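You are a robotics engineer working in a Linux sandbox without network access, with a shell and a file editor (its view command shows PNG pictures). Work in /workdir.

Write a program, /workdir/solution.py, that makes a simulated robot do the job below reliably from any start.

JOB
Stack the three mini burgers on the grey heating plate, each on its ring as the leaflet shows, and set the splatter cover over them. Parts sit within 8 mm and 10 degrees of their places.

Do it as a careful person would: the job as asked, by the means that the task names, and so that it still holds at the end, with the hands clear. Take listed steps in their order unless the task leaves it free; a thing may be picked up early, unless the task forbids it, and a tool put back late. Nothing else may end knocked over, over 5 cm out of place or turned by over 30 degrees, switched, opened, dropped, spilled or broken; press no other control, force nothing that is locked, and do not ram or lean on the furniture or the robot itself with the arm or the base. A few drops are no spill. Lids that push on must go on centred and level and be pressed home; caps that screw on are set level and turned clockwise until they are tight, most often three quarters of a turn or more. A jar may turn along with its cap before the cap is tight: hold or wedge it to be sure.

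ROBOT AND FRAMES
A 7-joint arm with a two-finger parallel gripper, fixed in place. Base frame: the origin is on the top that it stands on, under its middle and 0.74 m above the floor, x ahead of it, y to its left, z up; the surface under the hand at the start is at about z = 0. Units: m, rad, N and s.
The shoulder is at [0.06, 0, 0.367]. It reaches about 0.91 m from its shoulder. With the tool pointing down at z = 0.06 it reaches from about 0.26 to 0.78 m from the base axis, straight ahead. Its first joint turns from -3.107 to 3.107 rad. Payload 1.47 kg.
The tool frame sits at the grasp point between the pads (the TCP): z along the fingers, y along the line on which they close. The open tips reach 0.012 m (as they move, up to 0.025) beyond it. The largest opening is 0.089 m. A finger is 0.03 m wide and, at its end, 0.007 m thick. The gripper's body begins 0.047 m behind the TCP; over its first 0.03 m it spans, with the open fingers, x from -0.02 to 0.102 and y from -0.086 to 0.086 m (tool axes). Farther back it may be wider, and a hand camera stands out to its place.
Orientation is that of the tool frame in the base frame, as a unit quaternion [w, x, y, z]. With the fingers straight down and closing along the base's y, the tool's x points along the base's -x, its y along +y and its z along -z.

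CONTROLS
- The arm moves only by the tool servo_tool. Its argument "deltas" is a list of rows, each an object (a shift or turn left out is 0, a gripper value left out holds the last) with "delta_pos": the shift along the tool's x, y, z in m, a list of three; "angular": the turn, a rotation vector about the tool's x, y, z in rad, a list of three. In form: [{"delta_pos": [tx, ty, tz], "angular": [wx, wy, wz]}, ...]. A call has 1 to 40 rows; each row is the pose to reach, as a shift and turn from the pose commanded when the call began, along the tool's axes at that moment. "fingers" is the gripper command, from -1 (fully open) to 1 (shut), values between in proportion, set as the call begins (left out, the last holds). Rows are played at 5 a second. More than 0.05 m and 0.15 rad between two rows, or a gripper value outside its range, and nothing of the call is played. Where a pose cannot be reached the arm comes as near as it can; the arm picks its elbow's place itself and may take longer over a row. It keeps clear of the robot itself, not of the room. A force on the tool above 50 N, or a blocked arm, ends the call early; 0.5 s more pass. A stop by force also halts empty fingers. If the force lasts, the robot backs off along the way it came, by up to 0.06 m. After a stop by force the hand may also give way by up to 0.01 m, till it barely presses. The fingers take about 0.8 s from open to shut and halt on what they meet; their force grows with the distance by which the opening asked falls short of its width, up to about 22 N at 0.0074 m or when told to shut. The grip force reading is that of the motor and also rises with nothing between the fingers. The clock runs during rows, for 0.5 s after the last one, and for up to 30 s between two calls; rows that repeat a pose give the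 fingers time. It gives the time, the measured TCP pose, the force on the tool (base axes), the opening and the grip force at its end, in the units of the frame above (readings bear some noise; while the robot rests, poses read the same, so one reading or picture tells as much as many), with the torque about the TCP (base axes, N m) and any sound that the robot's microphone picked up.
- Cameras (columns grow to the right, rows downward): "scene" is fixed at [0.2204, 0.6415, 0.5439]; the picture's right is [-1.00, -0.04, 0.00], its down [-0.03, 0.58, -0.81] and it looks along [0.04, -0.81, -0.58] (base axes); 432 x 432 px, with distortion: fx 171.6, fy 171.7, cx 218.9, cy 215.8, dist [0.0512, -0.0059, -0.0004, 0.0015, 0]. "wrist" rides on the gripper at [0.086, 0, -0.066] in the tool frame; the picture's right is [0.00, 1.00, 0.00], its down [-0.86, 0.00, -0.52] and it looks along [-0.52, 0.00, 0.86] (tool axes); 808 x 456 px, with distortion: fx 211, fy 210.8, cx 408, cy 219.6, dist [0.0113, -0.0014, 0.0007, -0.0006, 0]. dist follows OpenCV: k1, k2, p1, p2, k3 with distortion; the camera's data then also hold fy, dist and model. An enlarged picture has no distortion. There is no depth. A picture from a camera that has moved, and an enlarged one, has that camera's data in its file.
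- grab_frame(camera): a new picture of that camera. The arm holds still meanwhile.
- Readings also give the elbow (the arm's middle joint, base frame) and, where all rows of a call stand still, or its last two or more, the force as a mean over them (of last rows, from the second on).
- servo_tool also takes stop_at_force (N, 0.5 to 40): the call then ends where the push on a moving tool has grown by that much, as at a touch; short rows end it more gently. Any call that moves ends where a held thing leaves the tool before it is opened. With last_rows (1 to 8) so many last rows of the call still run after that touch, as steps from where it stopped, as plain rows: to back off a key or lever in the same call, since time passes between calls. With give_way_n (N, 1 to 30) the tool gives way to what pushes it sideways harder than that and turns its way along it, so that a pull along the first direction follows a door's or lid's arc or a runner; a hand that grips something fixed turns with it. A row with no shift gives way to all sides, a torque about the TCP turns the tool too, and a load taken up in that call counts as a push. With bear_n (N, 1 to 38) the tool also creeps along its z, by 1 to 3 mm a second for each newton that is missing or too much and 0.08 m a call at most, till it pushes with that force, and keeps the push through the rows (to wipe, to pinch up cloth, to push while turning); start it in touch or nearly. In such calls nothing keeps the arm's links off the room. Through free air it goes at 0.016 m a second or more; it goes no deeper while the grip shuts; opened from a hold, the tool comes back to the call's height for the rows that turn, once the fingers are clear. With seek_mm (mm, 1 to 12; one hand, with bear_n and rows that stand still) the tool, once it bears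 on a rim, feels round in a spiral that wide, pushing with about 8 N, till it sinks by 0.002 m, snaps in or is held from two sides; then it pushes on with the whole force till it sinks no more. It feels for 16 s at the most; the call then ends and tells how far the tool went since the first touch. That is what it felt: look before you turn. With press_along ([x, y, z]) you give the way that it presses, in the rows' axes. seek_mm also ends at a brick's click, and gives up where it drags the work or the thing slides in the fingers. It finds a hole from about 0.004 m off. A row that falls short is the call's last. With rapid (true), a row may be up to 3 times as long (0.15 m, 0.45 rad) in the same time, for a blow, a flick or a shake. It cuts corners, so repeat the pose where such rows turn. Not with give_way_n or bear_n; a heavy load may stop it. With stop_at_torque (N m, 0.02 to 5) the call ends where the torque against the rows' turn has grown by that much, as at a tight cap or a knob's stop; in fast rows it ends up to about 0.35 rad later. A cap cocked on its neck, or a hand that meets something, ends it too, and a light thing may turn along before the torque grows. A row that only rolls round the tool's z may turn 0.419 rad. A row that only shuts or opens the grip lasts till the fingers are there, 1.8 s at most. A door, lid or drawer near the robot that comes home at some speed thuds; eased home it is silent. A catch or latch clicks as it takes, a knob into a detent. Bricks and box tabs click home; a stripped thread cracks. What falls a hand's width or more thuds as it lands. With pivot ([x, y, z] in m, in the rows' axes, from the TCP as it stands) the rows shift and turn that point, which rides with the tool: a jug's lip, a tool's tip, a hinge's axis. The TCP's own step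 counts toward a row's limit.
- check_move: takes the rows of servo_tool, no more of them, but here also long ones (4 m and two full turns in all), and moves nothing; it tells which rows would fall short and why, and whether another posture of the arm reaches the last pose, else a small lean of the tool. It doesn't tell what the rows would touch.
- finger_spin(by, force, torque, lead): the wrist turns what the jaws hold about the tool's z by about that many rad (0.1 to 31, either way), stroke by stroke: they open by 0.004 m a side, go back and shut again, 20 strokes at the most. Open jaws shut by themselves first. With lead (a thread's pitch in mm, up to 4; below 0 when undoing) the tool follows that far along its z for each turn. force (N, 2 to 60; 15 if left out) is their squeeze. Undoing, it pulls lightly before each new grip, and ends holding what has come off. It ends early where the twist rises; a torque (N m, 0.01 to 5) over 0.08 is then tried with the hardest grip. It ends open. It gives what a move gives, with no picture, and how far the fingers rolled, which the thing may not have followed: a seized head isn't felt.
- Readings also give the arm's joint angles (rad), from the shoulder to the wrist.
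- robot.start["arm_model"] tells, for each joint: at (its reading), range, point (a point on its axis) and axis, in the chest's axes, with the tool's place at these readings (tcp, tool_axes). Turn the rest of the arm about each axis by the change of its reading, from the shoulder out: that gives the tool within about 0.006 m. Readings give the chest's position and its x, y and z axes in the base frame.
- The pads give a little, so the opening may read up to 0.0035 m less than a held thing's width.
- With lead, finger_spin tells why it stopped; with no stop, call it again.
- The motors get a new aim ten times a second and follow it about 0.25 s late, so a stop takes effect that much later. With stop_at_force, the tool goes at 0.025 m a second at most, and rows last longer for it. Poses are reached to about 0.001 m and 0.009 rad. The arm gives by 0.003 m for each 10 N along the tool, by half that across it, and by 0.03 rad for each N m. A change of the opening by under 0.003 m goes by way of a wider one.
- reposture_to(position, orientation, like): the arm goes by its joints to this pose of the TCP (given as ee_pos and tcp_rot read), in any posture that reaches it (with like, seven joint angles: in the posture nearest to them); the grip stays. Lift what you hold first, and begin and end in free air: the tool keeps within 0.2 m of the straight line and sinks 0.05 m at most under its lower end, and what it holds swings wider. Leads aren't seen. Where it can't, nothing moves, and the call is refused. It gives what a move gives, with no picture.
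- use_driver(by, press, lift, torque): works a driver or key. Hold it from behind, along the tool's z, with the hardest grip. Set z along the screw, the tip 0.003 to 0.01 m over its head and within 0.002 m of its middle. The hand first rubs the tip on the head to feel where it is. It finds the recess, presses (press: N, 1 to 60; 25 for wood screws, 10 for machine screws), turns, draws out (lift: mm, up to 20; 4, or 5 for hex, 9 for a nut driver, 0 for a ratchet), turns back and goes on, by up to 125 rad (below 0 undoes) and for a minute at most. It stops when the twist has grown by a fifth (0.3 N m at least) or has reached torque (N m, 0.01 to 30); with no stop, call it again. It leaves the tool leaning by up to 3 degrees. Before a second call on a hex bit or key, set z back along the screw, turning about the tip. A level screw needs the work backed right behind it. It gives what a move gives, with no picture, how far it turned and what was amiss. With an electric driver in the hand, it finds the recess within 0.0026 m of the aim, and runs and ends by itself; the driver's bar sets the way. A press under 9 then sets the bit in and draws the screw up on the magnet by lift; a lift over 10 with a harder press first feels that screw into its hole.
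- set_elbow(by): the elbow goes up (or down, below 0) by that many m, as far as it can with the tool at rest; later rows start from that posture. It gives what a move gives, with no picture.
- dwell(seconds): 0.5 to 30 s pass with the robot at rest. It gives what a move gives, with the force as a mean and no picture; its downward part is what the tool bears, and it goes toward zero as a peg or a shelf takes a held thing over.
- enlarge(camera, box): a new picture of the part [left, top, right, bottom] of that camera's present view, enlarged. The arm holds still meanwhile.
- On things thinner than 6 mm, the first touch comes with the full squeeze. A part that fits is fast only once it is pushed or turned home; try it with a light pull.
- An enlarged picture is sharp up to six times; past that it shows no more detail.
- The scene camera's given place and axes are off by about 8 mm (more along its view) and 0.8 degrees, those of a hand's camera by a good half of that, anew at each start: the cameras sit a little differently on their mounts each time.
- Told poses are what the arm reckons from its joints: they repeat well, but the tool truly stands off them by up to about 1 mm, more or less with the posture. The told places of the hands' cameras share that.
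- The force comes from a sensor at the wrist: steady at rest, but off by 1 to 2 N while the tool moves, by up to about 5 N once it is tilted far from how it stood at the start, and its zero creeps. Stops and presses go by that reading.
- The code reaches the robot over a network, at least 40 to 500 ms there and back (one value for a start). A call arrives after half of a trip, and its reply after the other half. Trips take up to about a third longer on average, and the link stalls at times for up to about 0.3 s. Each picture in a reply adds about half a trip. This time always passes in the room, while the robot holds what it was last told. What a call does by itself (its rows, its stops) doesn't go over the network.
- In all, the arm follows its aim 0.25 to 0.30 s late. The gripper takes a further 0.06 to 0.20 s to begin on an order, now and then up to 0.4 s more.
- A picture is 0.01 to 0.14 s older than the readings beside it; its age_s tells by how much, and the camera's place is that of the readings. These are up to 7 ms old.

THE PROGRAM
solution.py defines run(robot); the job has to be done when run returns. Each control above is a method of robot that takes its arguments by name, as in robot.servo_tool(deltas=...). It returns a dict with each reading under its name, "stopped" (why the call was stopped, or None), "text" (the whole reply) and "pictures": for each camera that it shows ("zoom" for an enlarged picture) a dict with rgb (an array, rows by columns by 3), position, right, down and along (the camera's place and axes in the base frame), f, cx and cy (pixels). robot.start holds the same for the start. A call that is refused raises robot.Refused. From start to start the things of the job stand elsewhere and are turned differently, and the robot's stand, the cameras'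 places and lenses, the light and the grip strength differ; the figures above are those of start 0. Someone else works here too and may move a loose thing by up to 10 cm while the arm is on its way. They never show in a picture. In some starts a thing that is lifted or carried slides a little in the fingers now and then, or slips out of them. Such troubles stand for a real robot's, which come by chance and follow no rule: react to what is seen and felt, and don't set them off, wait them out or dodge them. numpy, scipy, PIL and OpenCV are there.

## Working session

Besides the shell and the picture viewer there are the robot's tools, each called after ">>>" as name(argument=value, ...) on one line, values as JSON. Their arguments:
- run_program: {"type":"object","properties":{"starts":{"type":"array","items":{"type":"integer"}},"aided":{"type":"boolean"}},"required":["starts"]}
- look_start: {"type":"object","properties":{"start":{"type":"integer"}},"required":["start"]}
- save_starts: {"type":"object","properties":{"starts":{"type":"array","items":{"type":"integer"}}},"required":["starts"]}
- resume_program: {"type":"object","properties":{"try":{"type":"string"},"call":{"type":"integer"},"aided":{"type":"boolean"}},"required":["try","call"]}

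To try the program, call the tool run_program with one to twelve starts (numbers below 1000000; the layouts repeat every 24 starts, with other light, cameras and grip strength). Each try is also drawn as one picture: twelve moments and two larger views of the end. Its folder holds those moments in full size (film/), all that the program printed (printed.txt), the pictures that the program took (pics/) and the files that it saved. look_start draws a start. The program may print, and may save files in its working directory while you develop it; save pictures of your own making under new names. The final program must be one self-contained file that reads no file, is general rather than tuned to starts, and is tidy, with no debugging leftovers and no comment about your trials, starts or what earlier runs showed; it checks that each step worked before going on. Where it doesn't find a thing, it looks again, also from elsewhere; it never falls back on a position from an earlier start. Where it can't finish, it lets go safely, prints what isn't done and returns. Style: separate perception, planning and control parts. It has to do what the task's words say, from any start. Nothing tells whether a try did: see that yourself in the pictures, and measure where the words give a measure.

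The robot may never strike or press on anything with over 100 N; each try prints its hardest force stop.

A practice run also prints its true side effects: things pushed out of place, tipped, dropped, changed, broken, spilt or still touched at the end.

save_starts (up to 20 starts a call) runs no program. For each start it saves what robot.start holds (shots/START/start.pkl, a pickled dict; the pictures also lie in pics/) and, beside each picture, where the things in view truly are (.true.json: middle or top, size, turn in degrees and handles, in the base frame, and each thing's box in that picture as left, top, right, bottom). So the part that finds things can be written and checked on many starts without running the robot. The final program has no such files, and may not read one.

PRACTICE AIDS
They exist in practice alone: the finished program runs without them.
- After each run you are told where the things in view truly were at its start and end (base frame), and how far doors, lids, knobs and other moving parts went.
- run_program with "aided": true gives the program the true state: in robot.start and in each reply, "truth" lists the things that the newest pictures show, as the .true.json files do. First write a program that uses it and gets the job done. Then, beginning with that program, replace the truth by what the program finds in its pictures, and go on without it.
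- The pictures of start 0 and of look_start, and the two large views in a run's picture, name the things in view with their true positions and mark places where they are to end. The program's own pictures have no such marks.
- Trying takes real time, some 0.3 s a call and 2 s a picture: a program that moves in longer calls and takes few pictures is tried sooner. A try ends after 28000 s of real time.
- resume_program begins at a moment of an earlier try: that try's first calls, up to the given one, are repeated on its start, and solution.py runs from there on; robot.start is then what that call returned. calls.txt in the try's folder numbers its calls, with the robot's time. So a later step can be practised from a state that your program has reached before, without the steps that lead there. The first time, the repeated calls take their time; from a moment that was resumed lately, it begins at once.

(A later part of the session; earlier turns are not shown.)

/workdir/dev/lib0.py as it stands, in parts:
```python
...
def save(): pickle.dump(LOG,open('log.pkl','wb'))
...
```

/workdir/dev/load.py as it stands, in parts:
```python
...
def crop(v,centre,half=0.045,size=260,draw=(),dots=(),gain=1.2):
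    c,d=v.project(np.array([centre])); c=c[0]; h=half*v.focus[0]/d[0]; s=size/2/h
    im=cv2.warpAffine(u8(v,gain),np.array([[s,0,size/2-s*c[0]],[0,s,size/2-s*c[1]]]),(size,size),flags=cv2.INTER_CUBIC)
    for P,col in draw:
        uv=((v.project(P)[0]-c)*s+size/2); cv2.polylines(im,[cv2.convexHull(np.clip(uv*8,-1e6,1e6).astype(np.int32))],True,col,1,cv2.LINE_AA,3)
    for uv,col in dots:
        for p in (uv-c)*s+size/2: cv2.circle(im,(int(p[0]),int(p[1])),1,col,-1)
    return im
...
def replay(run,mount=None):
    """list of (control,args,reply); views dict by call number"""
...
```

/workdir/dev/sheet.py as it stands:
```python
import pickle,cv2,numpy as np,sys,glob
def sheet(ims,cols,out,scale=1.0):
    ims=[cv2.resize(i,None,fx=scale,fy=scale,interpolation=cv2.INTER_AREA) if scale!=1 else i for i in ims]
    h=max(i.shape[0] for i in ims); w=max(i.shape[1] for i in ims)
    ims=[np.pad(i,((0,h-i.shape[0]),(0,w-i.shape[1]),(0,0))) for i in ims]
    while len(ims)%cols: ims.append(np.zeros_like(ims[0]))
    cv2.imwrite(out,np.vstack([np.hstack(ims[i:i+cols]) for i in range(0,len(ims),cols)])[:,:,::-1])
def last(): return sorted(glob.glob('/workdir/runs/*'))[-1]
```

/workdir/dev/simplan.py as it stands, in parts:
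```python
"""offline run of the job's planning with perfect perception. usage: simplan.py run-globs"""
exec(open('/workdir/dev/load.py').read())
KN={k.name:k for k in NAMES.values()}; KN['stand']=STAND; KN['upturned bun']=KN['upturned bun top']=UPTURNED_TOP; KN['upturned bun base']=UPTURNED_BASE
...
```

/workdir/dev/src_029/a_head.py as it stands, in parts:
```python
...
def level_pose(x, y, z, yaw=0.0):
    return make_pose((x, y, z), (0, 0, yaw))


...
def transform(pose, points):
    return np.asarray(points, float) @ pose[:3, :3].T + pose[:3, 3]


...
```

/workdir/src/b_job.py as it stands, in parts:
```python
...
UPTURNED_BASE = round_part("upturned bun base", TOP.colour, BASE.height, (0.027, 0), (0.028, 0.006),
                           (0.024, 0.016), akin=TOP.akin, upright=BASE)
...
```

```bash
cd /workdir && cat src/b_job.py && cat dev/wrap.py dev/exp_upturn.py dev/load.py && ls runs | tail -30
```

```text
# =============================================================================
# The job's things
# =============================================================================

@dataclass(frozen=True, eq=False)
class Kind:
    """A sort of thing, as the camera sees it and as the hand meets it."""
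    name: str
    width: float
    height: float
    boxes: tuple              # its body: (x, y, z, length, width, height, corner radius) each
    colour: str = None        # what shows inside its outline
    outline: np.ndarray = None
    akin: tuple = ()          # other colours that it takes on, as in a highlight
    berth: float = 0.003      # how far the hand keeps from its sides
    squeeze: float = 0.004    # by how much the opening asked falls short of its width
    square: bool = False
    pivot: float = 0.0        # the height of the point on its axis that is seen or held best
    upright: "Kind" = None    # what it is, if this is how a bun looks upside down

    @cached_property
    def round(self):
        _, _, _, length, _, _, corner = self.boxes[0]
        return length <= 2 * corner

    @cached_property
    def extent(self):
        """The radius of a circle about its origin that holds it, with its berth."""
        return self.berth + max(np.hypot(abs(x) + length / 2, abs(y) + width / 2)
                                for x, y, _, length, width, _, _ in self.boxes)


@dataclass(eq=False)
class Thing:
    kind: Kind
    pose: np.ndarray

    def distance(self, points):
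        """Signed distances of points from the body, which its berth makes wider."""
        local = transform(inverse(self.pose), points)
        result = np.full(local.shape[:-1], np.inf)
        for x, y, z, length, width, height, corner in self.kind.boxes:
            aside = plan_distance(local[..., :2] - (x, y), length, width, corner) - self.kind.berth
            above = np.abs(local[..., 2] - z - height / 2) - height / 2
            outside = np.hypot(np.maximum(aside, 0), np.maximum(above, 0))
            result = np.minimum(result, outside + np.minimum(np.maximum(aside, above), 0))
        return result

    def heights(self, points):
        """The height of its top under each point, 0 where a point lies beside it."""
        local = transform(inverse(self.pose), points)[..., :2]
        return np.max([np.where(plan_distance(local - (x, y), length, width, corner) < 0,
                                self.pose[2, 3] + z + height, 0.0)
                       for x, y, z, length, width, height, corner in self.kind.boxes], axis=0)


def round_part(name, colour, height, *profile, **more):
    radius = max(radius for radius, _ in profile)
    box = (0, 0, 0, 2 * radius, 2 * radius, height, radius)
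    return Kind(name, 2 * radius, height, (box,), colour, lathe(*profile), **more)


# The squeezes would come to about 5 N on a hard thing, so they cannot dent a soft one.
# The outline of a bun base is that of its pale cut face.
BASE = round_part("bun base", "crumb", 0.016, (0.0277, 0.016))
TOP = round_part("bun top", "crust", 0.024, (0.027, 0), (0.028, 0.003), (0.0275, 0.008),
                 (0.025, 0.013), (0.021, 0.0175), (0.015, 0.0212), (0.007, 0.0235),
                 akin=("breading", "batter", "wood"))
# Upside down, both halves of a bun show a plain crust. The top then rocks on its dome.
UPTURNED_BASE = round_part("upturned bun base", TOP.colour, BASE.height, (0.027, 0), (0.028, 0.006),
                           (0.024, 0.016), akin=TOP.akin, upright=BASE)
UPTURNED_TOP = Kind("upturned bun top", TOP.width, TOP.height, TOP.boxes, TOP.colour,
                    TOP.outline * (1, 1, -1) + (0, 0, TOP.height), TOP.akin, pivot=0.021,
                    upright=TOP)
PATTY = round_part("patty", "beef", 0.012, (0.027, 0), (0.028, 0.006), (0.027, 0.012))
CHICKEN = round_part("chicken fillet", "breading", 0.015,
                     (0.0265, 0), (0.0275, 0.0075), (0.0265, 0.015), akin=("crust",))
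ONION = round_part("onion ring", "batter", 0.012, (0.022, 0), (0.0255, 0.002), (0.027, 0.006),
                   (0.0255, 0.010), (0.022, 0.012), squeeze=0.003)
TOMATO = round_part("tomato slice", "tomato", 0.009, (0.0265, 0), (0.0265, 0.009),
                    akin=("red", "beef"))
CHEDDAR = Kind("cheddar square", 0.05, 0.004, ((0, 0, 0, 0.05, 0.05, 0.004, 0),), "cheese",
               block(0.05, 0.05, 0.004), akin=("batter", "crust", "wood", "crumb"),
               squeeze=0.0037, square=True)

# The leaflet's burgers from the bottom up, for the rings with one, two and three dots.
RECIPES = ((BASE, PATTY, CHEDDAR, TOMATO, TOP),
           (BASE, PATTY, CHEDDAR, PATTY, TOP),
           (BASE, CHICKEN, ONION, CHEDDAR, TOP))
PARTS = (BASE, TOP, PATTY, CHICKEN, ONION, TOMATO, CHEDDAR)

RING_PLACES = (-0.086, 0.0, 0.086)
RING_RADIUS = 0.030
PLATE_FLOOR = 0.006
DOT_PITCH, DOT_SIDE = 0.0111, 0.056
PLATE = Kind("heating plate", 0.124, 0.013,
             ((0, 0, 0, 0.3, 0.124, PLATE_FLOOR, 0),
              (0, 0.056, 0, 0.3, 0.012, 0.013, 0), (0, -0.056, 0, 0.3, 0.012, 0.013, 0),
              (0.1445, 0, 0, 0.011, 0.124, 0.013, 0), (-0.1445, 0, 0, 0.011, 0.124, 0.013, 0)),
             "grey", block(0.3, 0.124, 0.013), berth=0.002)

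KNOB_FOOT = 0.080
TO_KNOB = make_pose((0, 0, KNOB_FOOT))
KNOB = round_part("knob", "red", 0.022, (0.012, 0), (0.012, 0.019), (0.0105, 0.0215),
                  akin=("tomato", "beef"))
COVER = Kind("splatter cover", KNOB.width, KNOB_FOOT + KNOB.height,
             ((0, 0, 0, 0.272, 0.094, KNOB_FOOT, 0.014),
              (0, 0, KNOB_FOOT, KNOB.width, KNOB.width, KNOB.height, KNOB.width / 2)),
             "veiled table",
             np.vstack([rounded_rectangle(0.272, 0.094, 0.014, 0.0),
                        rounded_rectangle(0.272, 0.094, 0.014, 0.072),
                        rounded_rectangle(0.256, 0.078, 0.006, KNOB_FOOT)]),
             akin=("table", "grey", "white", "wood", "beef", "black"), berth=0.005,
             pivot=KNOB_FOOT)

BUN_BOARD = Kind("bun board", 0.19, 0.01, ((0, 0, 0, 0.27, 0.19, 0.01, 0),), "wood",
                 block(0.27, 0.19, 0.01), berth=0.002)
RAIL_PLACE = 0.086
FILLING_BOARD = Kind("filling board", 0.26, 0.01,
                     ((0, 0, 0, 0.27, 0.26, 0.01, 0), (0, RAIL_PLACE, 0.01, 0.26, 0.026, 0.008, 0)),
                     "white", block(0.27, 0.26, 0.01), berth=0.002)

# The leaflet stands like a tent. Its frame lies in the middle of its front foot, y to the back.
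LEAFLET = Kind("leaflet", 0.42, 0.265,
               tuple((0, 0.096 + 0.277 * z, z, 0.42, 0.193 - 0.555 * z, 0.034, 0)
                     for z in np.arange(8) * 0.034),
               outline=np.vstack([lattice((-0.215, 0.215), (-0.004, 0.193), [0]),
                                  lattice((-0.215, 0.215), [0.147], [0.27])]), berth=0.008)
PAGE = Kind("leaflet's page", LEAFLET.width, LEAFLET.height, LEAFLET.boxes, "white",
            transform(make_pose((0, 0.0735, 0.1325), (1.0643, 0, 0)), rectangle(0.42, 0.303, 0)),
            akin=("crumb", "grey", "wood"))

# The robot's stand: its foot, its slab, the mast and the arm's own column, in the base frame.
STAND = Kind("stand", 0.35, 0.1,
             ((0, 0, 0, 0.22, 0.22, 0.07, 0.11), (-0.039, 0.043, 0.069, 0.354, 0.346, 0.033, 0),
              (-0.08, 0.15, 0.1, 0.07, 0.07, 0.9, 0.035), (0.06, 0, 0.1, 0.13, 0.13, 0.32, 0.065)),
             outline=np.vstack([lattice((-0.2, 0.138), (-0.13, 0.216), (0.069, 0.1)),
                                circle(0.11)]))

# The hand: how far the fingertips reach beyond the TCP at each opening.
WIDEST_OPENING = 0.089
TIP_REACH = ((0.0, 0.0245), (0.0215, 0.025), (0.0355, 0.0242), (0.0488, 0.0228), (0.0581, 0.0212),
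             (0.0707, 0.0181), (0.0799, 0.0154), (WIDEST_OPENING, 0.0122))
FINGER_WIDTH = 0.03
PALM = -0.047
# The gripper's body, the box on its back and the camera, as slices (z, least x, most x, width).
HAND_SLICES = ((-0.043, -0.022, 0.036, 0.112), (-0.058, -0.025, 0.036, 0.112),
               (-0.075, -0.028, 0.037, 0.112), (-0.10, -0.032, 0.038, 0.108),
               (-0.15, -0.04, 0.04, 0.10),
               (-0.083, -0.062, -0.036, 0.036), (-0.105, -0.062, -0.036, 0.036),
               (-0.128, -0.062, -0.036, 0.036),
               (-0.061, 0.088, 0.108, 0.046), (-0.078, 0.066, 0.118, 0.046),
               (-0.097, 0.066, 0.12, 0.046))


def tip_reach(opening):
    return float(np.interp(opening, *zip(*TIP_REACH)))


def finger_sections(opening):
    """A finger from tip to root as (z, inner y, outer y) in the tool frame."""
    tip, inner = tip_reach(opening), opening / 2
    return ((tip, inner, inner + 0.007), (tip - 0.012, inner, inner + 0.014),
            (tip - 0.034, inner, inner + 0.019), (PALM, 0.015, inner + 0.04),
            (PALM - 0.02, 0.015, inner + 0.049))


# ---- dev logging ----
import pickle as _pk, time as _tm, traceback as _tb
_LOG=[]; _STATE={'t':0,'truth':None}
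_NM={'mini bun base':BASE,'mini bun top':TOP,'mini patty':PATTY,'chicken fillet':CHICKEN,'onion ring':ONION,'tomato slice':TOMATO,'cheddar square':CHEDDAR,'heating plate':PLATE,'splatter cover':COVER}
_f=open('dev.txt','w')
def _say(*a): print('%6.1f'%_STATE['t'],*a,file=_f,flush=True)
_print=print
def print(*a,**k):
    if 'file' not in k: _say('PRINT',*a)
    _print(*a,**k)
class _Proxy:
    def __init__(s,r): s.r=r; s.start=r.start; s.Refused=r.Refused; _LOG.append(('start',{},_strip(r.start)))
    def __getattr__(s,n):
        def f(**k):
            try: rep=getattr(s.r,n)(**k)
            except s.r.Refused as e: _LOG.append((n,k,str(e))); _say('REFUSED',n,e); raise
            _LOG.append((n,k,_strip(rep))); _STATE['t']=rep.get('time_s',_STATE['t']); _STATE['n']=len(_LOG)-1
            if rep.get('truth'): _STATE['truth']=rep['truth']
            if rep.get('stopped') or rep.get('sound'): _say('#%d STOP'%(len(_LOG)-1),n,rep.get('stopped'),rep.get('sound'),rep.get('wrist_force'))
            return rep
        return f
def _strip(rep):
    d=dict(rep); d['pictures']={k:dict(p,rgb=cv2.imencode('.png',np.asarray(p['rgb']),[16,1])[1]) for k,p in (rep.get('pictures') or {}).items()}; return d
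def _err(kind,pose):
    T=[t for t in _STATE['truth'] or [] if _NM.get(t['name']) is (kind.upright or kind)]
    c=transform(pose,(0,0,kind.height/2)); s='at %s tilt %.0f'%(c.round(4),np.degrees(tilt_of(pose)))
    if T:
        t=min(T,key=lambda t:np.linalg.norm(c-t['centre'])); s+=' ERR %s true tilt %s'%(((c-t['centre'])*1000).round(1),t['tilt'])
        if kind.square or kind in (COVER,PLATE): s+=' yawerr %.1f'%np.degrees(wrap(yaw_of(pose)-np.radians(t['yaw']),np.pi/2))
    return s
_fo=fit_outline
def fit_outline(*a,**k):
    f=_fo(*a,**k); _STATE.setdefault('fits',[]).append(f); return f
def _sup(pose):
    F=_STATE.pop('fits',[]); m=[f for f in F if pose is not None and np.allclose(f.pose,pose,atol=1e-6)]
    return ('sup %.2f sight %.2f'%(m[-1].support,m[-1].sight)) if m else 'sups %s'%[round(f.support,2) for f in F[-5:]]
def _hook(name,after):
    o=getattr(Job,name)
    def g(self,*a,**k):
        _STATE.pop('fits',None)
        try: r=o(self,*a,**k)
        except Trouble: _say('#%s'%_STATE.get('n'),name,'raised',_sup(None)); raise
        after(self,r,*a,**k); return r
    setattr(Job,name,g)
_hook('find',lambda s,r,t,v: _say('#%d find'%_STATE['n'],t.kind.name,len(v),r,_err(t.kind,t.pose),_sup(t.pose if r else None)))
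_hook('look_at_load',lambda s,r: _say('#%d held'%_STATE['n'],(s.load.pose[:3,3]*1000).round(1),'w',s.arm.opening,'g',s.arm.reading['grip_force'],_err(s.load.thing.kind,s.arm.tool@s.load.pose),_sup(s.arm.tool@s.load.pose)))
_hook('next_move',lambda s,r: _say('MOVE',r[0].kind.name,r[0].pose[:3,3].round(3),'->',r[1][:3,3].round(4)))
_hook('approach',lambda s,r,t,g: _say('grip twist %.2f lean %.2f'%(twist_of(r),np.arcsin((inverse(t.pose)@r)[2,0])),'in hand',((inverse(r)@t.pose)[:3,3]*1000).round(1)))
_og=Arm.squeeze
def _g(s,o):
    _og(s,o); _say('squeeze %.4f'%o,s.opening,s.reading['grip_force'])
Arm.squeeze=_g
_of=Arm.feel_to
def _ft(s,g):
    r=_of(s,g)
    if r: _say('short %.4f'%r)
    return r
Arm.feel_to=_ft
_hook('let_go',lambda s,r: _say('let go twist %.2f'%twist_of(s.arm.tool),s.arm.joints.round(2),s.arm.reading['wrist_force']))
_hook('adopt',lambda s,r,t: r and _say('adopted',t.kind.name))
_hm=has_moved
def has_moved(scene,goal,view,load):
    _STATE.pop('fits',None); r=_hm(scene,goal,view,load); F=_STATE.pop('fits',[])
    if F:
        b=min([scene.plate]+[s[-1] for s in scene.stacks if s],key=lambda t:difference(t.pose,F[-1].pose)[0])
        _say('place',r,b.kind.name,((F[-1].pose-b.pose)[:2,3]*1000).round(1),'turn %.3f sup %.2f sight %.2f'%(difference(F[-1].pose,b.pose)[1],F[-1].support,F[-1].sight))
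    return r
_hook('survey',lambda s,r: _say('SURVEY',len(s.scene.loose),'plate',_err(PLATE,s.scene.plate.pose),'mount',s.arm.camera.mount[:3,3].round(4),turn_of(s.arm.camera.mount).round(4)))
def _dump(s,r):
    _STATE['ns']=_STATE.get('ns',0)+1
    _pk.dump([(t.kind.name,t.pose) for t in s.scene.things()]+[('table',s.scene.table)],open('scene%d.pkl'%_STATE['ns'],'wb'))
_hook('survey',_dump)
_run=run
def run(robot):
    try: _run(_Proxy(robot))
    except Exception: _say(_tb.format_exc()); raise
    finally: _say('cpu',_tm.process_time()); _pk.dump(_LOG,open('replay.pkl','wb'))
_hook('turn_over',lambda s,r,b: _say('#%d TURNED'%_STATE['n'],b.pose[:3,3].round(3)))

# ---- experiment: upturn buns, then do the job ----
_work0=Job.work
def _upturn(self,kind):
    arm,scene,pl=self.arm,self.scene,self.planner
    for bun in [t for t in scene.loose if t.kind is kind and tilt_of(t.pose)<0.02]:
        def plan():
            opts=[]
            for yaw,lean in itertools.product(np.radians(np.arange(0,360,15)),(-0.75,-0.675,-0.6,-0.5)):
                tool=bun.pose@grip_pose(kind,0.001,yaw,lean,0.0); opts.append((3+3*lean+posture_cost(tool,None),tool,None))
            return pl.cheapest(opts,bun,bun.pose,0.002,backed)[1]
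        if plan() is None: continue
        self.approach(bun,None); grip=plan(); tip=pl.tipping_pose(bun)
        if grip is None or tip is None: continue
        _say('UPTURN',kind.name,'lean %.2f'%np.arcsin(grip[2,0]))
        self.pick(bun,grip); self.go(raised(tip,HOVER)); self.feel_down(tip); self.let_go(); arm.set_fingers(WIDEST_OPENING); arm.slide(raised(arm.tool,0.08))
        return
def _tilts(): _say('TILTS',[(t['name'][-4:],t['tilt'],t['centre']) for t in _STATE['truth'] if 'bun' in t['name'] and t['tilt']>20])
_hook('survey',lambda s,r: _tilts()); _hook('turn_over',lambda s,r,b: _tilts())
def _work(self):
    self.survey()
    seed=int(abs(self.scene.plate.pose[0,3])*1e4)
    for kind in (TOP,(TOP,BASE)[seed%2]):
        try: _upturn(self,kind); self.survey()
        except Trouble as e:
            _say('TROUBLE in upturn',e); self.unload()
            with suppress(Trouble): self.survey()
    self.survey=lambda first=[1],s=self.survey: first.pop() if first else s()
    _work0(self)
Job.work=_work
"""exec all of src/*.py into one namespace; helpers for logs"""
import sys,glob,pickle,json,os,time
sys.path.insert(0,'/workdir/dev')
for _f in sorted(glob.glob('/workdir/src/*.py')): exec(compile(open(_f).read(),_f,'exec'))
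from sheet import sheet
np.set_printoptions(precision=4,suppress=True,linewidth=170)
def qpose(p,q):
    T=np.eye(4); T[:3,:3]=Rotation.from_quat([q[1],q[2],q[3],q[0]]).as_matrix(); T[:3,3]=p; return T
NAMES={'mini bun base':BASE,'mini bun top':TOP,'mini patty':PATTY,'chicken fillet':CHICKEN,'onion ring':ONION,'tomato slice':TOMATO,'cheddar square':CHEDDAR,'heating plate':PLATE,'splatter cover':COVER,'bun board':BUN_BOARD,'fillings board':FILLING_BOARD,'leaflet':LEAFLET}
def true_thing(t):
    k=NAMES.get(t['name'])
    if k is None: return None
    c=t['centre']; z=c[2]-k.height/2 if k in PARTS else (0 if c[2]-t['size'][2]/2<0.002 else c[2]-t['size'][2]/2)
    if k in PARTS and t['tilt']==0:
        for s in (0,.006,.01,.018): 
            if abs(z-s)<.0008: z=s
    T=level_pose(c[0],c[1],z,np.radians(t['yaw']))
    if k is LEAFLET: T=T@make_pose((0,-0.096,0))
    th=Thing(k,T); th.tilt=t['tilt']; th.centre=np.array(c); return th
def old_log(d):
    for p,m,ref in pickle.load(open('/workdir/dev/ds.pkl','rb')):
        if d in p:
            L=pickle.load(open('/workdir/'+p,'rb')); cam=Camera(); cam.mount=make_pose(m[:3],m[3:]); V=[]
            for q in L:
                v=View(cam,q,qpose(q['ee'],q['rot']),q['width']); v.tag=q['tag']; v.truth=[x for x in map(true_thing,q['truth'] or []) if x]; V.append(v)
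            cam.balance([v for v in V if v.tag=='survey']); return V
OLD=['009_start0/','009_start7/','009_start10/','009_start20/','009_start22/','006_start0/','008_start0/']
def u8(v,gain=1.0): return np.clip(v.rgb*gain,0,255).astype(np.uint8)
def crop(v,centre,half=0.045,size=260,draw=(),dots=(),gain=1.2):
    c,d=v.project(np.array([centre])); c=c[0]; h=half*v.focus[0]/d[0]; s=size/2/h
    im=cv2.warpAffine(u8(v,gain),np.array([[s,0,size/2-s*c[0]],[0,s,size/2-s*c[1]]]),(size,size),flags=cv2.INTER_CUBIC)
    for P,col in draw:
        uv=((v.project(P)[0]-c)*s+size/2); cv2.polylines(im,[cv2.convexHull(np.clip(uv*8,-1e6,1e6).astype(np.int32))],True,col,1,cv2.LINE_AA,3)
    for uv,col in dots:
        for p in (uv-c)*s+size/2: cv2.circle(im,(int(p[0]),int(p[1])),1,col,-1)
    return im
import re
def replay(run,mount=None):
    """list of (control,args,reply); views dict by call number"""
    d=sorted(glob.glob('/workdir/runs/%s*'%run))[0] if not run.startswith('/') else run
    L=pickle.load(open(d+'/replay.pkl','rb')); cam=Camera()
    if mount is None:
        m=re.search(r'mount \[(.*?)\] \[(.*?)\]',open(d+'/dev.txt').read())
        if m: cam.mount=make_pose([float(x) for x in m[1].split()],[float(x) for x in m[2].split()])
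    else: cam.mount=mount
    class Lazy(dict):
        def __missing__(s,i):
            rep=L[i][2]; p=dict(rep['pictures']['wrist']); p['rgb']=cv2.imdecode(p['rgb'],1)
            st=next(L[j][2] for j in range(i,-1,-1) if isinstance(L[j][2],dict) and 'ee_pos' in L[j][2])
            v=View(cam,p,qpose(st['ee_pos'],st['tcp_rot']),st['width']); v.n=i; v.state=st
            v.truth=[x for x in map(true_thing,rep.get('truth') or []) if x]; s[i]=v; return v
    V=Lazy(); V.ids=[i for i,(n,k,r) in enumerate(L) if n=='grab_frame']; V.cam=cam
    cam.balance([V[i] for i in V.ids[:5]]); cam.calibrated=True
    return L,V
029_start334
029_start335
030_start214
030_start215
030_start216
030_start218
030_start219
030_start327
030_start336
030_start340
031_start219
032_start219
033_start312
033_start313
033_start314
033_start315
033_start316
033_start317
033_start318
033_start319
034_start312
034_start314
034_start315
034_start317
034_start318
034_start319
034_start320
034_start321
034_start322
034_start323
```

```bash
cd /workdir && cat runs/034_start318/printed.txt | head -60; grep -n "" runs/034_start318/dev.txt | wc -l; grep -n -i "upturn\|trouble" runs/034_start318/dev.txt | cut -c1-220 | head -70
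```

```text
Trouble: the upturned bun base lies the other way up.
Trouble: no part for the next step can be found or gripped.
Trouble: the upturned bun base lies the other way up.
Trouble: no part for the next step can be found or gripped.
Trouble: the upturned bun base lies the other way up.
Trouble: no part for the next step can be found or gripped.
Trouble: the upturned bun base lies the other way up.
Trouble: no part for the next step can be found or gripped.
Not done: burger 1 lacks patty, cheddar square, tomato slice, bun top.
Not done: burger 2 lacks bun base, patty, cheddar square, patty, bun top.
Not done: burger 3 lacks chicken fillet, onion ring, cheddar square, bun top.
Not done: the cover is not in its place.
110
7:  59.6 UPTURN bun top lean -0.75
16: 132.1 UPTURN bun base lean -0.67
21: 202.6 #101 find upturned bun top 1 True at [0.3969 0.3091 0.0117] tilt 8 ERR [-0.1  0.1  0.7] true tilt 169 sup 1.00 sight 1.00
22: 206.6 #104 find upturned bun top 1 True at [0.3974 0.3099 0.0116] tilt 8 ERR [0.4 0.9 0.6] true tilt 169 sup 1.00 sight 1.00
23: 206.6 #104 find upturned bun top 2 True at [0.3972 0.3096 0.0117] tilt 9 ERR [0.2 0.6 0.7] true tilt 169 sup 1.00 sight 1.00
36: 263.5 #143 find upturned bun top 1 True at [0.4167 0.1299 0.001 ] tilt 5 ERR [  22.7 -101.1  -11. ] true tilt 0 sup 1.00 sight 1.00
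40: 263.5 PRINT Trouble: the upturned bun base lies the other way up.
74: 361.1 PRINT Trouble: no part for the next step can be found or gripped.
77: 409.9 #226 find upturned bun base 1 True at [0.4154 0.1296 0.0081] tilt 0 ERR [-0.6 -0.4  0.1] true tilt 180 sup 0.91 sight 1.00
78: 413.7 #229 find upturned bun top 1 True at [0.4163 0.1291 0.0006] tilt 4 ERR [  22.3 -101.9  -11.4] true tilt 0 sup 1.00 sight 1.00
79: 413.7 #229 find upturned bun top 2 True at [0.4163 0.1293 0.0007] tilt 4 ERR [  22.3 -101.7  -11.3] true tilt 0 sup 0.97 sight 1.00
83: 413.7 PRINT Trouble: the upturned bun base lies the other way up.
85: 413.7 PRINT Trouble: no part for the next step can be found or gripped.
88: 456.8 #251 find upturned bun top 1 True at [0.4161 0.1296 0.0006] tilt 5 ERR [  22.1 -101.4  -11.4] true tilt 0 sup 1.00 sight 1.00
92: 456.8 PRINT Trouble: the upturned bun base lies the other way up.
94: 456.8 PRINT Trouble: no part for the next step can be found or gripped.
97: 499.6 #273 find upturned bun base 1 True at [0.4153 0.1295 0.0081] tilt 0 ERR [-0.7 -0.5  0.1] true tilt 180 sup 0.94 sight 1.00
98: 503.2 #276 find upturned bun top 1 True at [0.4163 0.1296 0.0006] tilt 4 ERR [  22.3 -101.4  -11.4] true tilt 0 sup 1.00 sight 1.00
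99: 503.2 #276 find upturned bun top 2 True at [ 4.155e-01  1.296e-01 -4.000e-04] tilt 5 ERR [  21.5 -101.4  -12.4] true tilt 0 sup 1.00 sight 1.00
103: 503.2 PRINT Trouble: the upturned bun base lies the other way up.
105: 503.2 PRINT Trouble: no part for the next step can be found or gripped.
```

```bash
cd /workdir && cat src/d_fit.py && cat > /tmp/t1.py <<'E'
exec(open('/workdir/dev/load.py').read())
L,V=replay('034_start318')
ims=[]
for n in (143,226,229,251,273,276):
    v=V[n]
    b=level_pose(0.416,0.130,0,0)
    ims.append(crop(v,(0.416,0.13,0.008),0.05,300,draw=[(transform(b,UPTURNED_BASE.outline),(0,255,0))]))
for n in (101,104):
    v=V[n]; ims.append(crop(v,(0.397,0.309,0.012),0.05,300))
from PIL import Image
Image.fromarray(np.vstack([np.hstack(ims[:4]),np.hstack(ims[4:])])).save('/tmp/a.png')
E
python /tmp/t1.py
```

```text
# =============================================================================
# Perception: fitting outlines
# =============================================================================

STRIDE = 0.5        # pixels between the samples on a search line
FINGER_SHADOW = 0.007
TONE_STEPS = (0.04, 0.06, 0.15)


@dataclass
class Edges:
    """Points on a model, and where a view shows them along their search lines."""
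    view: View
    points: np.ndarray
    pixels: np.ndarray
    normals: np.ndarray
    noise: np.ndarray
    sought: int

    def errors(self, pose):
        seen = self.view.project(transform(pose, self.points))[0]
        return ((seen - self.pixels) * self.normals).sum(1) / self.noise


@dataclass
class Fit:
    pose: np.ndarray
    support: float      # the share of the outline in sight that lies on a fitting edge
    sight: float        # the share of the outline that is in sight
    cost: float


def silhouette(view, kind, pose, count):
    """Evenly spread points on the outline that a view has of a thing, and their outward normals."""
    pixels, depth = view.project(transform(pose, kind.outline))
    ahead = np.flatnonzero(depth > 0.02)
    if len(ahead) < 4:
        return np.empty((0, 3)), np.empty((0, 2))
    loop = ahead[cv2.convexHull(pixels[ahead].astype(np.float32), returnPoints=False).ravel()]
    corners = kind.outline[np.r_[loop, loop[0]]]
    sides = np.diff(pixels[np.r_[loop, loop[0]]], axis=0)
    ends = np.r_[0, np.cumsum(np.linalg.norm(np.diff(corners, axis=0), axis=1))]
    along = (np.arange(count) + 0.5) / count * ends[-1]
    points = np.stack([np.interp(along, ends, axis) for axis in corners.T], -1)
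    sides = sides[np.searchsorted(ends, along) - 1]
    return points, sides[:, ::-1] * (1, -1) / np.linalg.norm(sides, axis=1)[:, None]


def line_colours(view, pixels, normals, offsets):
    """The colours along the search lines, each the mean of three lines side by side."""
    lines = pixels[:, None] + offsets[:, None] * normals[:, None]
    across = (normals[:, ::-1] * (1, -1))[:, None]
    return sum(view.colours_at(lines + step * across) for step in (-1, 0, 1)) / 3


def common_shift(scores, offsets, normals, reach):
    """How far each line's edge lies out under the one shift of the picture that scores best."""
    steps = np.linspace(-reach, reach, 21)
    shifts = lattice(steps, steps, [0])[:, :2]
    outs = shifts[np.linalg.norm(shifts, axis=1) <= reach] @ normals.T
    columns = np.rint((outs - offsets[0]) / STRIDE).astype(int)
    return outs[scores[np.arange(len(normals)), columns].sum(1).argmax()]


def in_sight(view, kind, points, screens):
    """Which points on a thing's outline a view shows well."""
    if not len(points):
        return np.zeros(0, bool)
    x, y, z = np.abs(transform(inverse(view.tool), points)).T
    gripped = max(y.max(), z.max()) < kind.width / 2 + 0.02 and view.opening < kind.width + 0.004
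    clear = view.shows(view.project(points)[0][None], not gripped, screens)[0]
    if gripped:     # The fingers darken what lies next to them.
        clear &= (y < view.opening / 2 - FINGER_SHADOW) | (x > 0.023)
    return clear


def find_edges(view, kind, pose, reach, count, screens):
    """Searches across a thing's expected outline for where its colours end."""
    points, normals = silhouette(view, kind, pose, count)
    clear = in_sight(view, kind, transform(pose, points), screens)
    points, normals = points[clear], normals[clear]
    pixels, depth = view.project(transform(pose, points))
    if len(points) < 6:
        return Edges(view, points[:0], pixels[:0], normals[:0], depth[:0], 0)
    scale = view.focus[0] / np.median(depth)
    reach, band = max(2.0, reach * scale), int(max(2.5, 0.003 * scale) / STRIDE)
    half = int(reach / STRIDE) + band + 3
    offsets = np.arange(-half, half + 1) * STRIDE
    colours = line_colours(view, pixels, normals, offsets)
    tones = view.tones_of(colours)
    shares, aside = cv2.blur(colour_shares(tones), (band, 1)), band // 2 + 2
    inside, outside = (np.roll(share_of(shares, kind.colour), way, 1) for way in (aside, -aside))
    possible = inside + 0.75 * np.roll(share_of(shares, *kind.akin), aside, 1)
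    contrast = np.linalg.norm((np.roll(tones, 2, 1) - np.roll(tones, -2, 1)) / TONE_STEPS, axis=2)
    scores = np.clip(inside - outside + possible * contrast / (contrast + 2), 0, None)
    scores[:, np.abs(offsets) > reach] = 0
    expected = common_shift(scores, offsets, normals, reach)
    best = (scores / (1 + ((offsets - expected[:, None]) / (0.6 * reach)) ** 2)).argmax(1)
    found = offsets[best]
    change = np.linalg.norm(np.gradient(colours, axis=1), axis=2)
    for _ in range(3):
        weights = (change * np.exp(-((offsets - found[:, None]) / 2.0) ** 2)) ** 2 + 1e-9
        found = weights @ offsets / weights.sum(1)
    good = scores[np.arange(len(best)), best] > 0.4
    noise = 0.3 + 0.0003 * view.focus[0] / depth
    return Edges(view, points[good], (pixels + found[:, None] * normals)[good], normals[good],
                 noise[good], len(points))


def soften(errors):
    """Residuals that give far outliers little say, and a row of like edges less than its count."""
    return 0.5 * np.arcsinh(errors)


def fit_outline(views, kind, guess, spread, reach=0.008, screens=()):
    """The pose near a guess at which a thing's outline fits the views best.

    spread tells how far the guess may be off, along its own axes and about its pivot.
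    """
    count = 64 if kind.extent < 0.05 else 160
    spread, step = np.array(spread) * (1, 1, 1, 1, 1, not kind.round), np.zeros(6)
    pivot = make_pose((0, 0, kind.pivot))

    def pose_at(step):
        return guess @ pivot @ make_pose(*np.split(step * spread, 2)) @ inverse(pivot)

    def errors(step):
        pose = pose_at(step)
        return np.concatenate([each.errors(pose) for each in edges])

    for narrowing in (1, 0.6, 0.3):
        pose, narrowed = pose_at(step), max(0.002, reach * narrowing)
        edges = [find_edges(view, kind, pose, narrowed, count, screens) for view in views]
        step = least_squares(lambda step: np.r_[soften(errors(step)), step], step,
                             method="lm", xtol=1e-3, ftol=1e-3).x
    left = errors(step)
    sought = max(1, sum(each.sought for each in edges))
    misfit = np.minimum(left ** 2, 6).sum() + 6 * (sought - len(left))
    return Fit(pose_at(step), float((np.abs(left) < 2).sum() / sought), sought / count / len(views),
               float(misfit / sought * 20 + step @ step))


def find_rings(view, plate, reach):
    """Searches across the plate's rings for their pale lines."""
    unit = np.tile(circle(1.0), (len(RING_PLACES), 1))
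    points = unit * RING_RADIUS + np.repeat(RING_PLACES, len(unit) // 3)[:, None] * (1, 0, 0)
    points[:, 2] = PLATE_FLOOR
    pixels = view.project(transform(plate, points))[0]
    outward = view.project(transform(plate, points + reach * unit))[0] - pixels
    tangents = view.project(transform(plate, points + 1e-4 * np.cross(unit, (0, 0, 1))))[0] - pixels
    normals = tangents[:, ::-1] * (1, -1) / (np.linalg.norm(tangents, axis=1)[:, None] + 1e-9)
    offsets = np.linspace(-1, 1, 41)
    colours = view.colours_at(pixels[:, None] + offsets[:, None] * outward[:, None])
    light = colours.mean(2)
    ground, peak = np.maximum(light[:, 0], light[:, -1]), light.max(1)
    weights = np.clip(light - (ground + peak)[:, None] / 2, 1e-9, None)
    found = pixels + (weights @ offsets / weights.sum(1))[:, None] * outward
    on_plate = share_of(view.shares_of(colours[:, [0, -1]]), PLATE.colour).min(1) > 0.3
    clear = view.shows(pixels[None])[0]
    good = clear & on_plate & (peak > 1.25 * ground)
    return Edges(view, points[good], found[good], normals[good], np.full(good.sum(), 0.25),
                 int(clear.sum()))


def fit_plate(views, guess, calibrate):
    """The plate's pose from its rings and outline; with calibrate, also the camera's true mount."""
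    camera = views[0].camera
    spread = np.array([0.02, 0.02, 0.1] + ([0.005] * 3 + [0.008] * 3 if calibrate else []))
    step = np.zeros(len(spread))

    def apply(step):
        x, y, yaw, *mount = step * spread
        if calibrate:
            camera.mount = make_pose(mount[:3], mount[3:])
        return guess @ level_pose(x, y, 0, yaw)

    def residuals(step):
        pose = apply(step)
        return np.concatenate([soften(each.errors(pose)) for each in rings]
                              + [0.4 * soften(each.errors(pose)) for each in outlines] + [step])

    for reach in (0.02, 0.012, 0.008, 0.005, 0.004, 0.003):
        pose = apply(step)
        rings = [find_rings(view, pose, reach) for view in views if reach < 0.01]
        outlines = [find_edges(view, PLATE, pose, reach, 160, ()) for view in views]
        step = least_squares(residuals, step, method="lm", xtol=1e-4, ftol=1e-4).x
    pose = apply(step)
    left = np.concatenate([each.errors(pose) for each in outlines])
    sought = max(1, sum(each.sought for each in outlines))
    return Fit(pose, float((np.abs(left) < 3).sum() / sought), sought / 160 / len(views), 0.0)


def read_dots(views, plate):
    """The plate's pose with x running from the ring with one dot to the ring with three."""
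    def lightness(end, side):
        dots = lattice(end * RING_PLACES[-1] + np.array([-DOT_PITCH, DOT_PITCH]),
                       [side * DOT_SIDE], [PLATE.height])
        values = []
        for view in views:
            pixels = view.project(transform(plate, dots))[0][None]
            tones = view.tones_of(view.colours_at(pixels))[view.shows(pixels)]
            values += list(share_of(colour_shares(tones), "white") * (tones[:, 2] > -0.4))
        return np.mean(values) if values else 0.0

    ahead, behind = (max(lightness(end, side) for side in (-1, 1)) for end in (1, -1))
    if abs(ahead - behind) < 0.25:
        raise Trouble("the plate's dots cannot be read")
    return plate if ahead > behind else turned(plate, np.pi)
```

View /tmp/a.png

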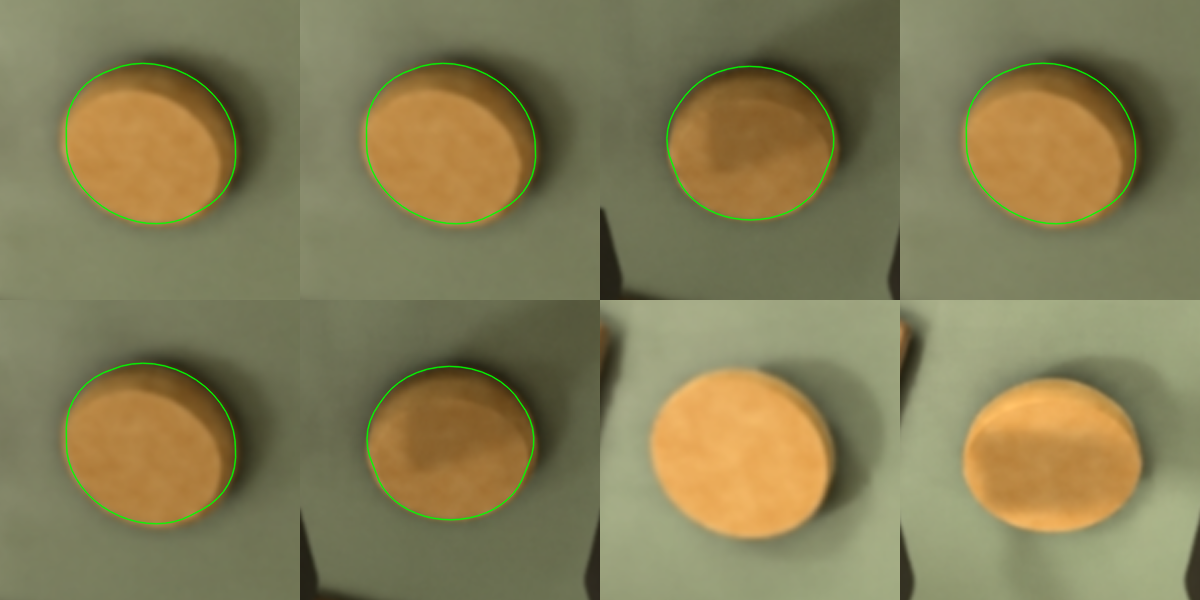

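```bash
cd /workdir && grep -n "upturned" runs/034_start*/dev.txt | grep find | cut -c1-190 | awk -F: '{print $1,$3}' | sed 's/runs.034_start//; s/.dev.txt//' | head -80
```

```text
312  200.2 #105 find upturned bun top 1 True at [0.4601 0.0705 0.0118] tilt 9 ERR [1.1 0.5 0.8] true tilt 169 sup 1.00 sight 1.00
312  203.5 #108 find upturned bun top 1 True at [0.4602 0.0711 0.0109] tilt 8 ERR [ 1.2  1.1 -0.1] true tilt 169 sup 0.98 sight 1.00
312  203.5 #108 find upturned bun top 2 True at [0.4596 0.0705 0.0101] tilt 7 ERR [ 0.6  0.5 -0.9] true tilt 169 sup 1.00 sight 1.00
312  254.7 #141 find upturned bun base 1 True at [0.4891 0.29   0.0081] tilt 0 ERR [ 0.1 -0.   0.1] true tilt 180 sup 0.97 sight 1.00
312  258.6 #144 find upturned bun base 1 True at [0.4898 0.2902 0.0081] tilt 0 ERR [0.8 0.2 0.1] true tilt 180 sup 0.98 sight 1.00
312  258.6 #144 find upturned bun base 2 True at [0.4895 0.2901 0.0081] tilt 0 ERR [0.5 0.1 0.1] true tilt 180 sup 0.98 sight 1.00
314  206.8 #111 find upturned bun top 1 True at [0.0754 0.3142 0.0114] tilt 9 ERR [0.4 0.2 0.4] true tilt 169 sup 1.00 sight 1.00
314  210.2 #114 find upturned bun top 1 True at [0.0757 0.3142 0.0107] tilt 10 ERR [ 0.7  0.2 -0.3] true tilt 169 sup 1.00 sight 1.00
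314  210.2 #114 find upturned bun top 2 True at [0.0754 0.3139 0.0103] tilt 9 ERR [ 0.4 -0.1 -0.7] true tilt 169 sup 1.00 sight 1.00
315  211.2 #103 find upturned bun top 1 True at [0.1372 0.5629 0.0102] tilt 8 ERR [ 0.2 -1.1 -0.8] true tilt 169 sup 0.98 sight 1.00
315  215.8 #106 find upturned bun top 1 True at [0.1368 0.5643 0.0107] tilt 8 ERR [-0.2  0.3 -0.3] true tilt 169 sup 1.00 sight 1.00
315  215.8 #106 find upturned bun top 2 True at [0.1372 0.5635 0.0101] tilt 7 ERR [ 0.2 -0.5 -0.9] true tilt 169 sup 0.98 sight 1.00
315  474.9 #247 find upturned bun base 1 True at [0.1358 0.4564 0.0081] tilt 0 ERR [-0.2 -1.6  0.1] true tilt 180 sup 1.00 sight 1.00
315  479.1 #250 find upturned bun base 1 True at [0.136  0.4564 0.008 ] tilt 0 ERR [ 0.  -1.6 -0. ] true tilt 180 sup 0.97 sight 1.00
315  479.1 #250 find upturned bun base 2 True at [0.1359 0.4565 0.0081] tilt 0 ERR [-0.1 -1.5  0.1] true tilt 180 sup 1.00 sight 1.00
315  579.6 #302 find upturned bun top 1 True at [ 0.2711 -0.0262  0.0186] tilt 12 ERR [ 1.1 -0.2  1.6] true tilt 169 sup 1.00 sight 1.00
315  588.2 #308 find upturned bun top 1 True at [ 0.2703 -0.0256  0.0177] tilt 12 ERR [0.3 0.4 0.7] true tilt 169 sup 1.00 sight 1.00
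315  588.2 #308 find upturned bun top 2 True at [ 0.2696 -0.027   0.0168] tilt 13 ERR [-0.4 -1.  -0.2] true tilt 169 sup 1.00 sight 1.00
315  624.7 #328 find upturned bun top 1 True at [ 0.3012 -0.2084  0.0211] tilt 7 ERR [-0.8 -1.4  0.1] true tilt 169 sup 0.95 sight 1.00
315  628.7 #330 find upturned bun top 1 True at [ 0.3009 -0.2076  0.0211] tilt 9 ERR [-1.1 -0.6  0.1] true tilt 169 sup 1.00 sight 1.00
315  632.1 #333 find upturned bun top 1 True at [ 0.3013 -0.2077  0.0199] tilt 8 ERR [-0.7 -0.7 -1.1] true tilt 169 sup 0.98 sight 1.00
315  632.1 #333 find upturned bun top 2 True at [ 0.3014 -0.2073  0.0197] tilt 8 ERR [-0.6 -0.3 -1.3] true tilt 169 sup 1.00 sight 1.00
317  250.3 #113 find upturned bun top 1 True at [0.4872 0.0736 0.0099] tilt 9 ERR [-1.8 -0.4 -1.1] true tilt 169 sup 1.00 sight 1.00
317  255.4 #116 find upturned bun top 1 True at [0.4895 0.0741 0.0105] tilt 13 ERR [ 0.5  0.1 -0.5] true tilt 169 sup 1.00 sight 1.00
317  255.4 #116 find upturned bun top 2 True at [0.4892 0.0738 0.0102] tilt 14 ERR [ 0.2 -0.2 -0.8] true tilt 169 sup 0.93 sight 1.00
317  508.5 #248 find upturned bun base 1 True at [0.4536 0.2775 0.008 ] tilt 0 ERR [-0.4  0.5  0. ] true tilt 180 sup 0.98 sight 1.00
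317  512.8 #251 find upturned bun base 1 True at [0.4543 0.2776 0.008 ] tilt 0 ERR [ 0.3  0.6 -0. ] true tilt 180 sup 0.95 sight 1.00
317  512.8 #251 find upturned bun base 2 True at [0.454  0.2776 0.008 ] tilt 0 ERR [-0.   0.6 -0. ] true tilt 180 sup 0.98 sight 1.00
317  541.9 #267 find upturned bun base 1 True at [0.4661 0.2741 0.008 ] tilt 0 ERR [0.1 0.1 0. ] true tilt 180 sup 1.00 sight 1.00
317  545.8 #270 find upturned bun base 1 True at [0.4668 0.2743 0.008 ] tilt 0 ERR [0.8 0.3 0. ] true tilt 180 sup 0.94 sight 1.00
317  545.8 #270 find upturned bun base 2 True at [0.4665 0.2743 0.008 ] tilt 0 ERR [0.5 0.3 0. ] true tilt 180 sup 0.98 sight 1.00
318  202.6 #101 find upturned bun top 1 True at [0.3969 0.3091 0.0117] tilt 8 ERR [-0.1  0.1  0.7] true tilt 169 sup 1.00 sight 1.00
318  206.6 #104 find upturned bun top 1 True at [0.3974 0.3099 0.0116] tilt 8 ERR [0.4 0.9 0.6] true tilt 169 sup 1.00 sight 1.00
318  206.6 #104 find upturned bun top 2 True at [0.3972 0.3096 0.0117] tilt 9 ERR [0.2 0.6 0.7] true tilt 169 sup 1.00 sight 1.00
318  263.5 #143 find upturned bun top 1 True at [0.4167 0.1299 0.001 ] tilt 5 ERR [  22.7 -101.1  -11. ] true tilt 0 sup 1.00 sight 1.00
318  409.9 #226 find upturned bun base 1 True at [0.4154 0.1296 0.0081] tilt 0 ERR [-0.6 -0.4  0.1] true tilt 180 sup 0.91 sight 1.00
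318  413.7 #229 find upturned bun top 1 True at [0.4163 0.1291 0.0006] tilt 4 ERR [  22.3 -101.9  -11.4] true tilt 0 sup 1.00 sight 1.00
318  413.7 #229 find upturned bun top 2 True at [0.4163 0.1293 0.0007] tilt 4 ERR [  22.3 -101.7  -11.3] true tilt 0 sup 0.97 sight 1.00
318  456.8 #251 find upturned bun top 1 True at [0.4161 0.1296 0.0006] tilt 5 ERR [  22.1 -101.4  -11.4] true tilt 0 sup 1.00 sight 1.00
318  499.6 #273 find upturned bun base 1 True at [0.4153 0.1295 0.0081] tilt 0 ERR [-0.7 -0.5  0.1] true tilt 180 sup 0.94 sight 1.00
318  503.2 #276 find upturned bun top 1 True at [0.4163 0.1296 0.0006] tilt 4 ERR [  22.3 -101.4  -11.4] true tilt 0 sup 1.00 sight 1.00
318  503.2 #276 find upturned bun top 2 True at [ 4.155e-01  1.296e-01 -4.000e-04] tilt 5 ERR [  21.5 -101.4  -12.4] true tilt 0 sup 1.00 sight 1.00
319  208.9 #122 find upturned bun top 1 True at [0.1894 0.4565 0.0092] tilt 6 ERR [ 0.4  0.5 -1.8] true tilt 169 sup 0.95 sight 1.00
319  212.0 #125 find upturned bun top 1 True at [0.1901 0.4561 0.0095] tilt 6 ERR [ 1.1  0.1 -1.5] true tilt 169 sup 0.95 sight 1.00
319  212.0 #125 find upturned bun top 2 True at [0.19   0.4563 0.0098] tilt 7 ERR [ 1.   0.3 -1.2] true tilt 169 sup 0.95 sight 1.00
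320  193.0 #107 find upturned bun top 1 True at [0.5364 0.1971 0.0006] tilt 5 ERR [104.4  71.1 -11.4] true tilt 0 sup 0.98 sight 1.00
320  195.4 #109 find upturned bun top 1 True at [0.2882 0.3272 0.0099] tilt 3 ERR [-1.8  1.2 -1.1] true tilt 169 sup 1.00 sight 1.00
320  198.4 #112 find upturned bun top 1 True at [0.2899 0.328  0.0106] tilt 5 ERR [-0.1  2.  -0.4] true tilt 169 sup 0.98 sight 1.00
320  198.4 #112 find upturned bun top 2 True at [0.2899 0.3285 0.0117] tilt 3 ERR [-0.1  2.5  0.7] true tilt 169 sup 0.94 sight 1.00
320  237.1 #136 find upturned bun top 1 True at [5.363e-01 1.974e-01 5.000e-04] tilt 9 ERR [104.3  71.4 -11.5] true tilt 0 sup 0.97 sight 1.00
320  353.8 #213 find upturned bun top 1 True at [0.5366 0.1972 0.0008] tilt 6 ERR [104.6  71.2 -11.2] true tilt 0 sup 1.00 sight 1.00
320  392.1 #235 find upturned bun base 1 True at [0.5352 0.1969 0.0081] tilt 0 ERR [0.2 1.9 0.1] true tilt 180 sup 0.98 sight 1.00
320  395.2 #238 find upturned bun base 1 True at [0.5359 0.1968 0.008 ] tilt 0 ERR [0.9 1.8 0. ] true tilt 180 sup 0.95 sight 1.00
320  395.2 #238 find upturned bun base 2 True at [0.5356 0.1969 0.0081] tilt 0 ERR [0.6 1.9 0.1] true tilt 180 sup 0.98 sight 1.00
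321  187.9 #105 find upturned bun top 1 True at [0.4555 0.1152 0.0123] tilt 9 ERR [ 0.5 -0.8  1.3] true tilt 169 sup 1.00 sight 1.00
321  191.7 #108 find upturned bun top 1 True at [0.455  0.1156 0.0116] tilt 9 ERR [-0.  -0.4  0.6] true tilt 169 sup 1.00 sight 1.00
321  191.7 #108 find upturned bun top 2 True at [0.4548 0.115  0.0107] tilt 8 ERR [-0.2 -1.  -0.3] true tilt 169 sup 1.00 sight 1.00
321  233.0 #133 find upturned bun top 1 True at [0.4409 0.2308 0.0103] tilt 7 ERR [-0.1 -1.2 -0.7] true tilt 169 sup 0.95 sight 1.00
321  235.7 #136 find upturned bun top 1 True at [0.4414 0.2305 0.0097] tilt 7 ERR [ 0.4 -1.5 -1.3] true tilt 169 sup 0.94 sight 1.00
321  235.7 #136 find upturned bun top 2 True at [0.4409 0.231  0.0092] tilt 6 ERR [-0.1 -1.  -1.8] true tilt 169 sup 0.94 sight 1.00
322  198.9 #104 find upturned bun top 1 True at [0.5013 0.0812 0.0106] tilt 7 ERR [-1.7  1.2 -0.4] true tilt 169 sup 1.00 sight 1.00
322  202.3 #107 find upturned bun top 1 True at [0.5029 0.0794 0.0109] tilt 13 ERR [-0.1 -0.6 -0.1] true tilt 169 sup 0.94 sight 1.00
322  202.3 #107 find upturned bun top 2 True at [0.503  0.0795 0.0112] tilt 13 ERR [ 0.  -0.5  0.2] true tilt 169 sup 0.91 sight 1.00
322  265.0 #142 find upturned bun top 1 True at [0.3769 0.2686 0.0109] tilt 12 ERR [-0.1 -0.4 -0.1] true tilt 169 sup 1.00 sight 1.00
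322  270.7 #145 find upturned bun top 1 True at [0.3766 0.2693 0.0115] tilt 9 ERR [-0.4  0.3  0.5] true tilt 169 sup 1.00 sight 1.00
322  270.7 #145 find upturned bun top 2 True at [0.3762 0.2683 0.0096] tilt 8 ERR [-0.8 -0.7 -1.4] true tilt 169 sup 1.00 sight 1.00
323  199.2 #101 find upturned bun top 1 True at [0.0458 0.5781 0.0115] tilt 9 ERR [-0.2  1.1  0.5] true tilt 169 sup 1.00 sight 1.00
323  203.4 #104 find upturned bun top 1 True at [0.045  0.5776 0.0117] tilt 8 ERR [-1.   0.6  0.7] true tilt 169 sup 1.00 sight 1.00
323  203.4 #104 find upturned bun top 2 True at [0.0459 0.5772 0.0101] tilt 7 ERR [-0.1  0.2 -0.9] true tilt 169 sup 1.00 sight 1.00
323  244.6 #129 find upturned bun top 1 True at [0.2131 0.4364 0.0102] tilt 13 ERR [ 0.1 -0.6 -0.8] true tilt 169 sup 0.97 sight 1.00
323  247.8 #132 find upturned bun top 1 True at [0.2131 0.4373 0.0096] tilt 16 ERR [ 0.1  0.3 -1.4] true tilt 169 sup 0.88 sight 1.00
323  247.8 #132 find upturned bun top 2 True at [0.213  0.4368 0.0098] tilt 15 ERR [-0.  -0.2 -1.2] true tilt 169 sup 0.90 sight 1.00
```

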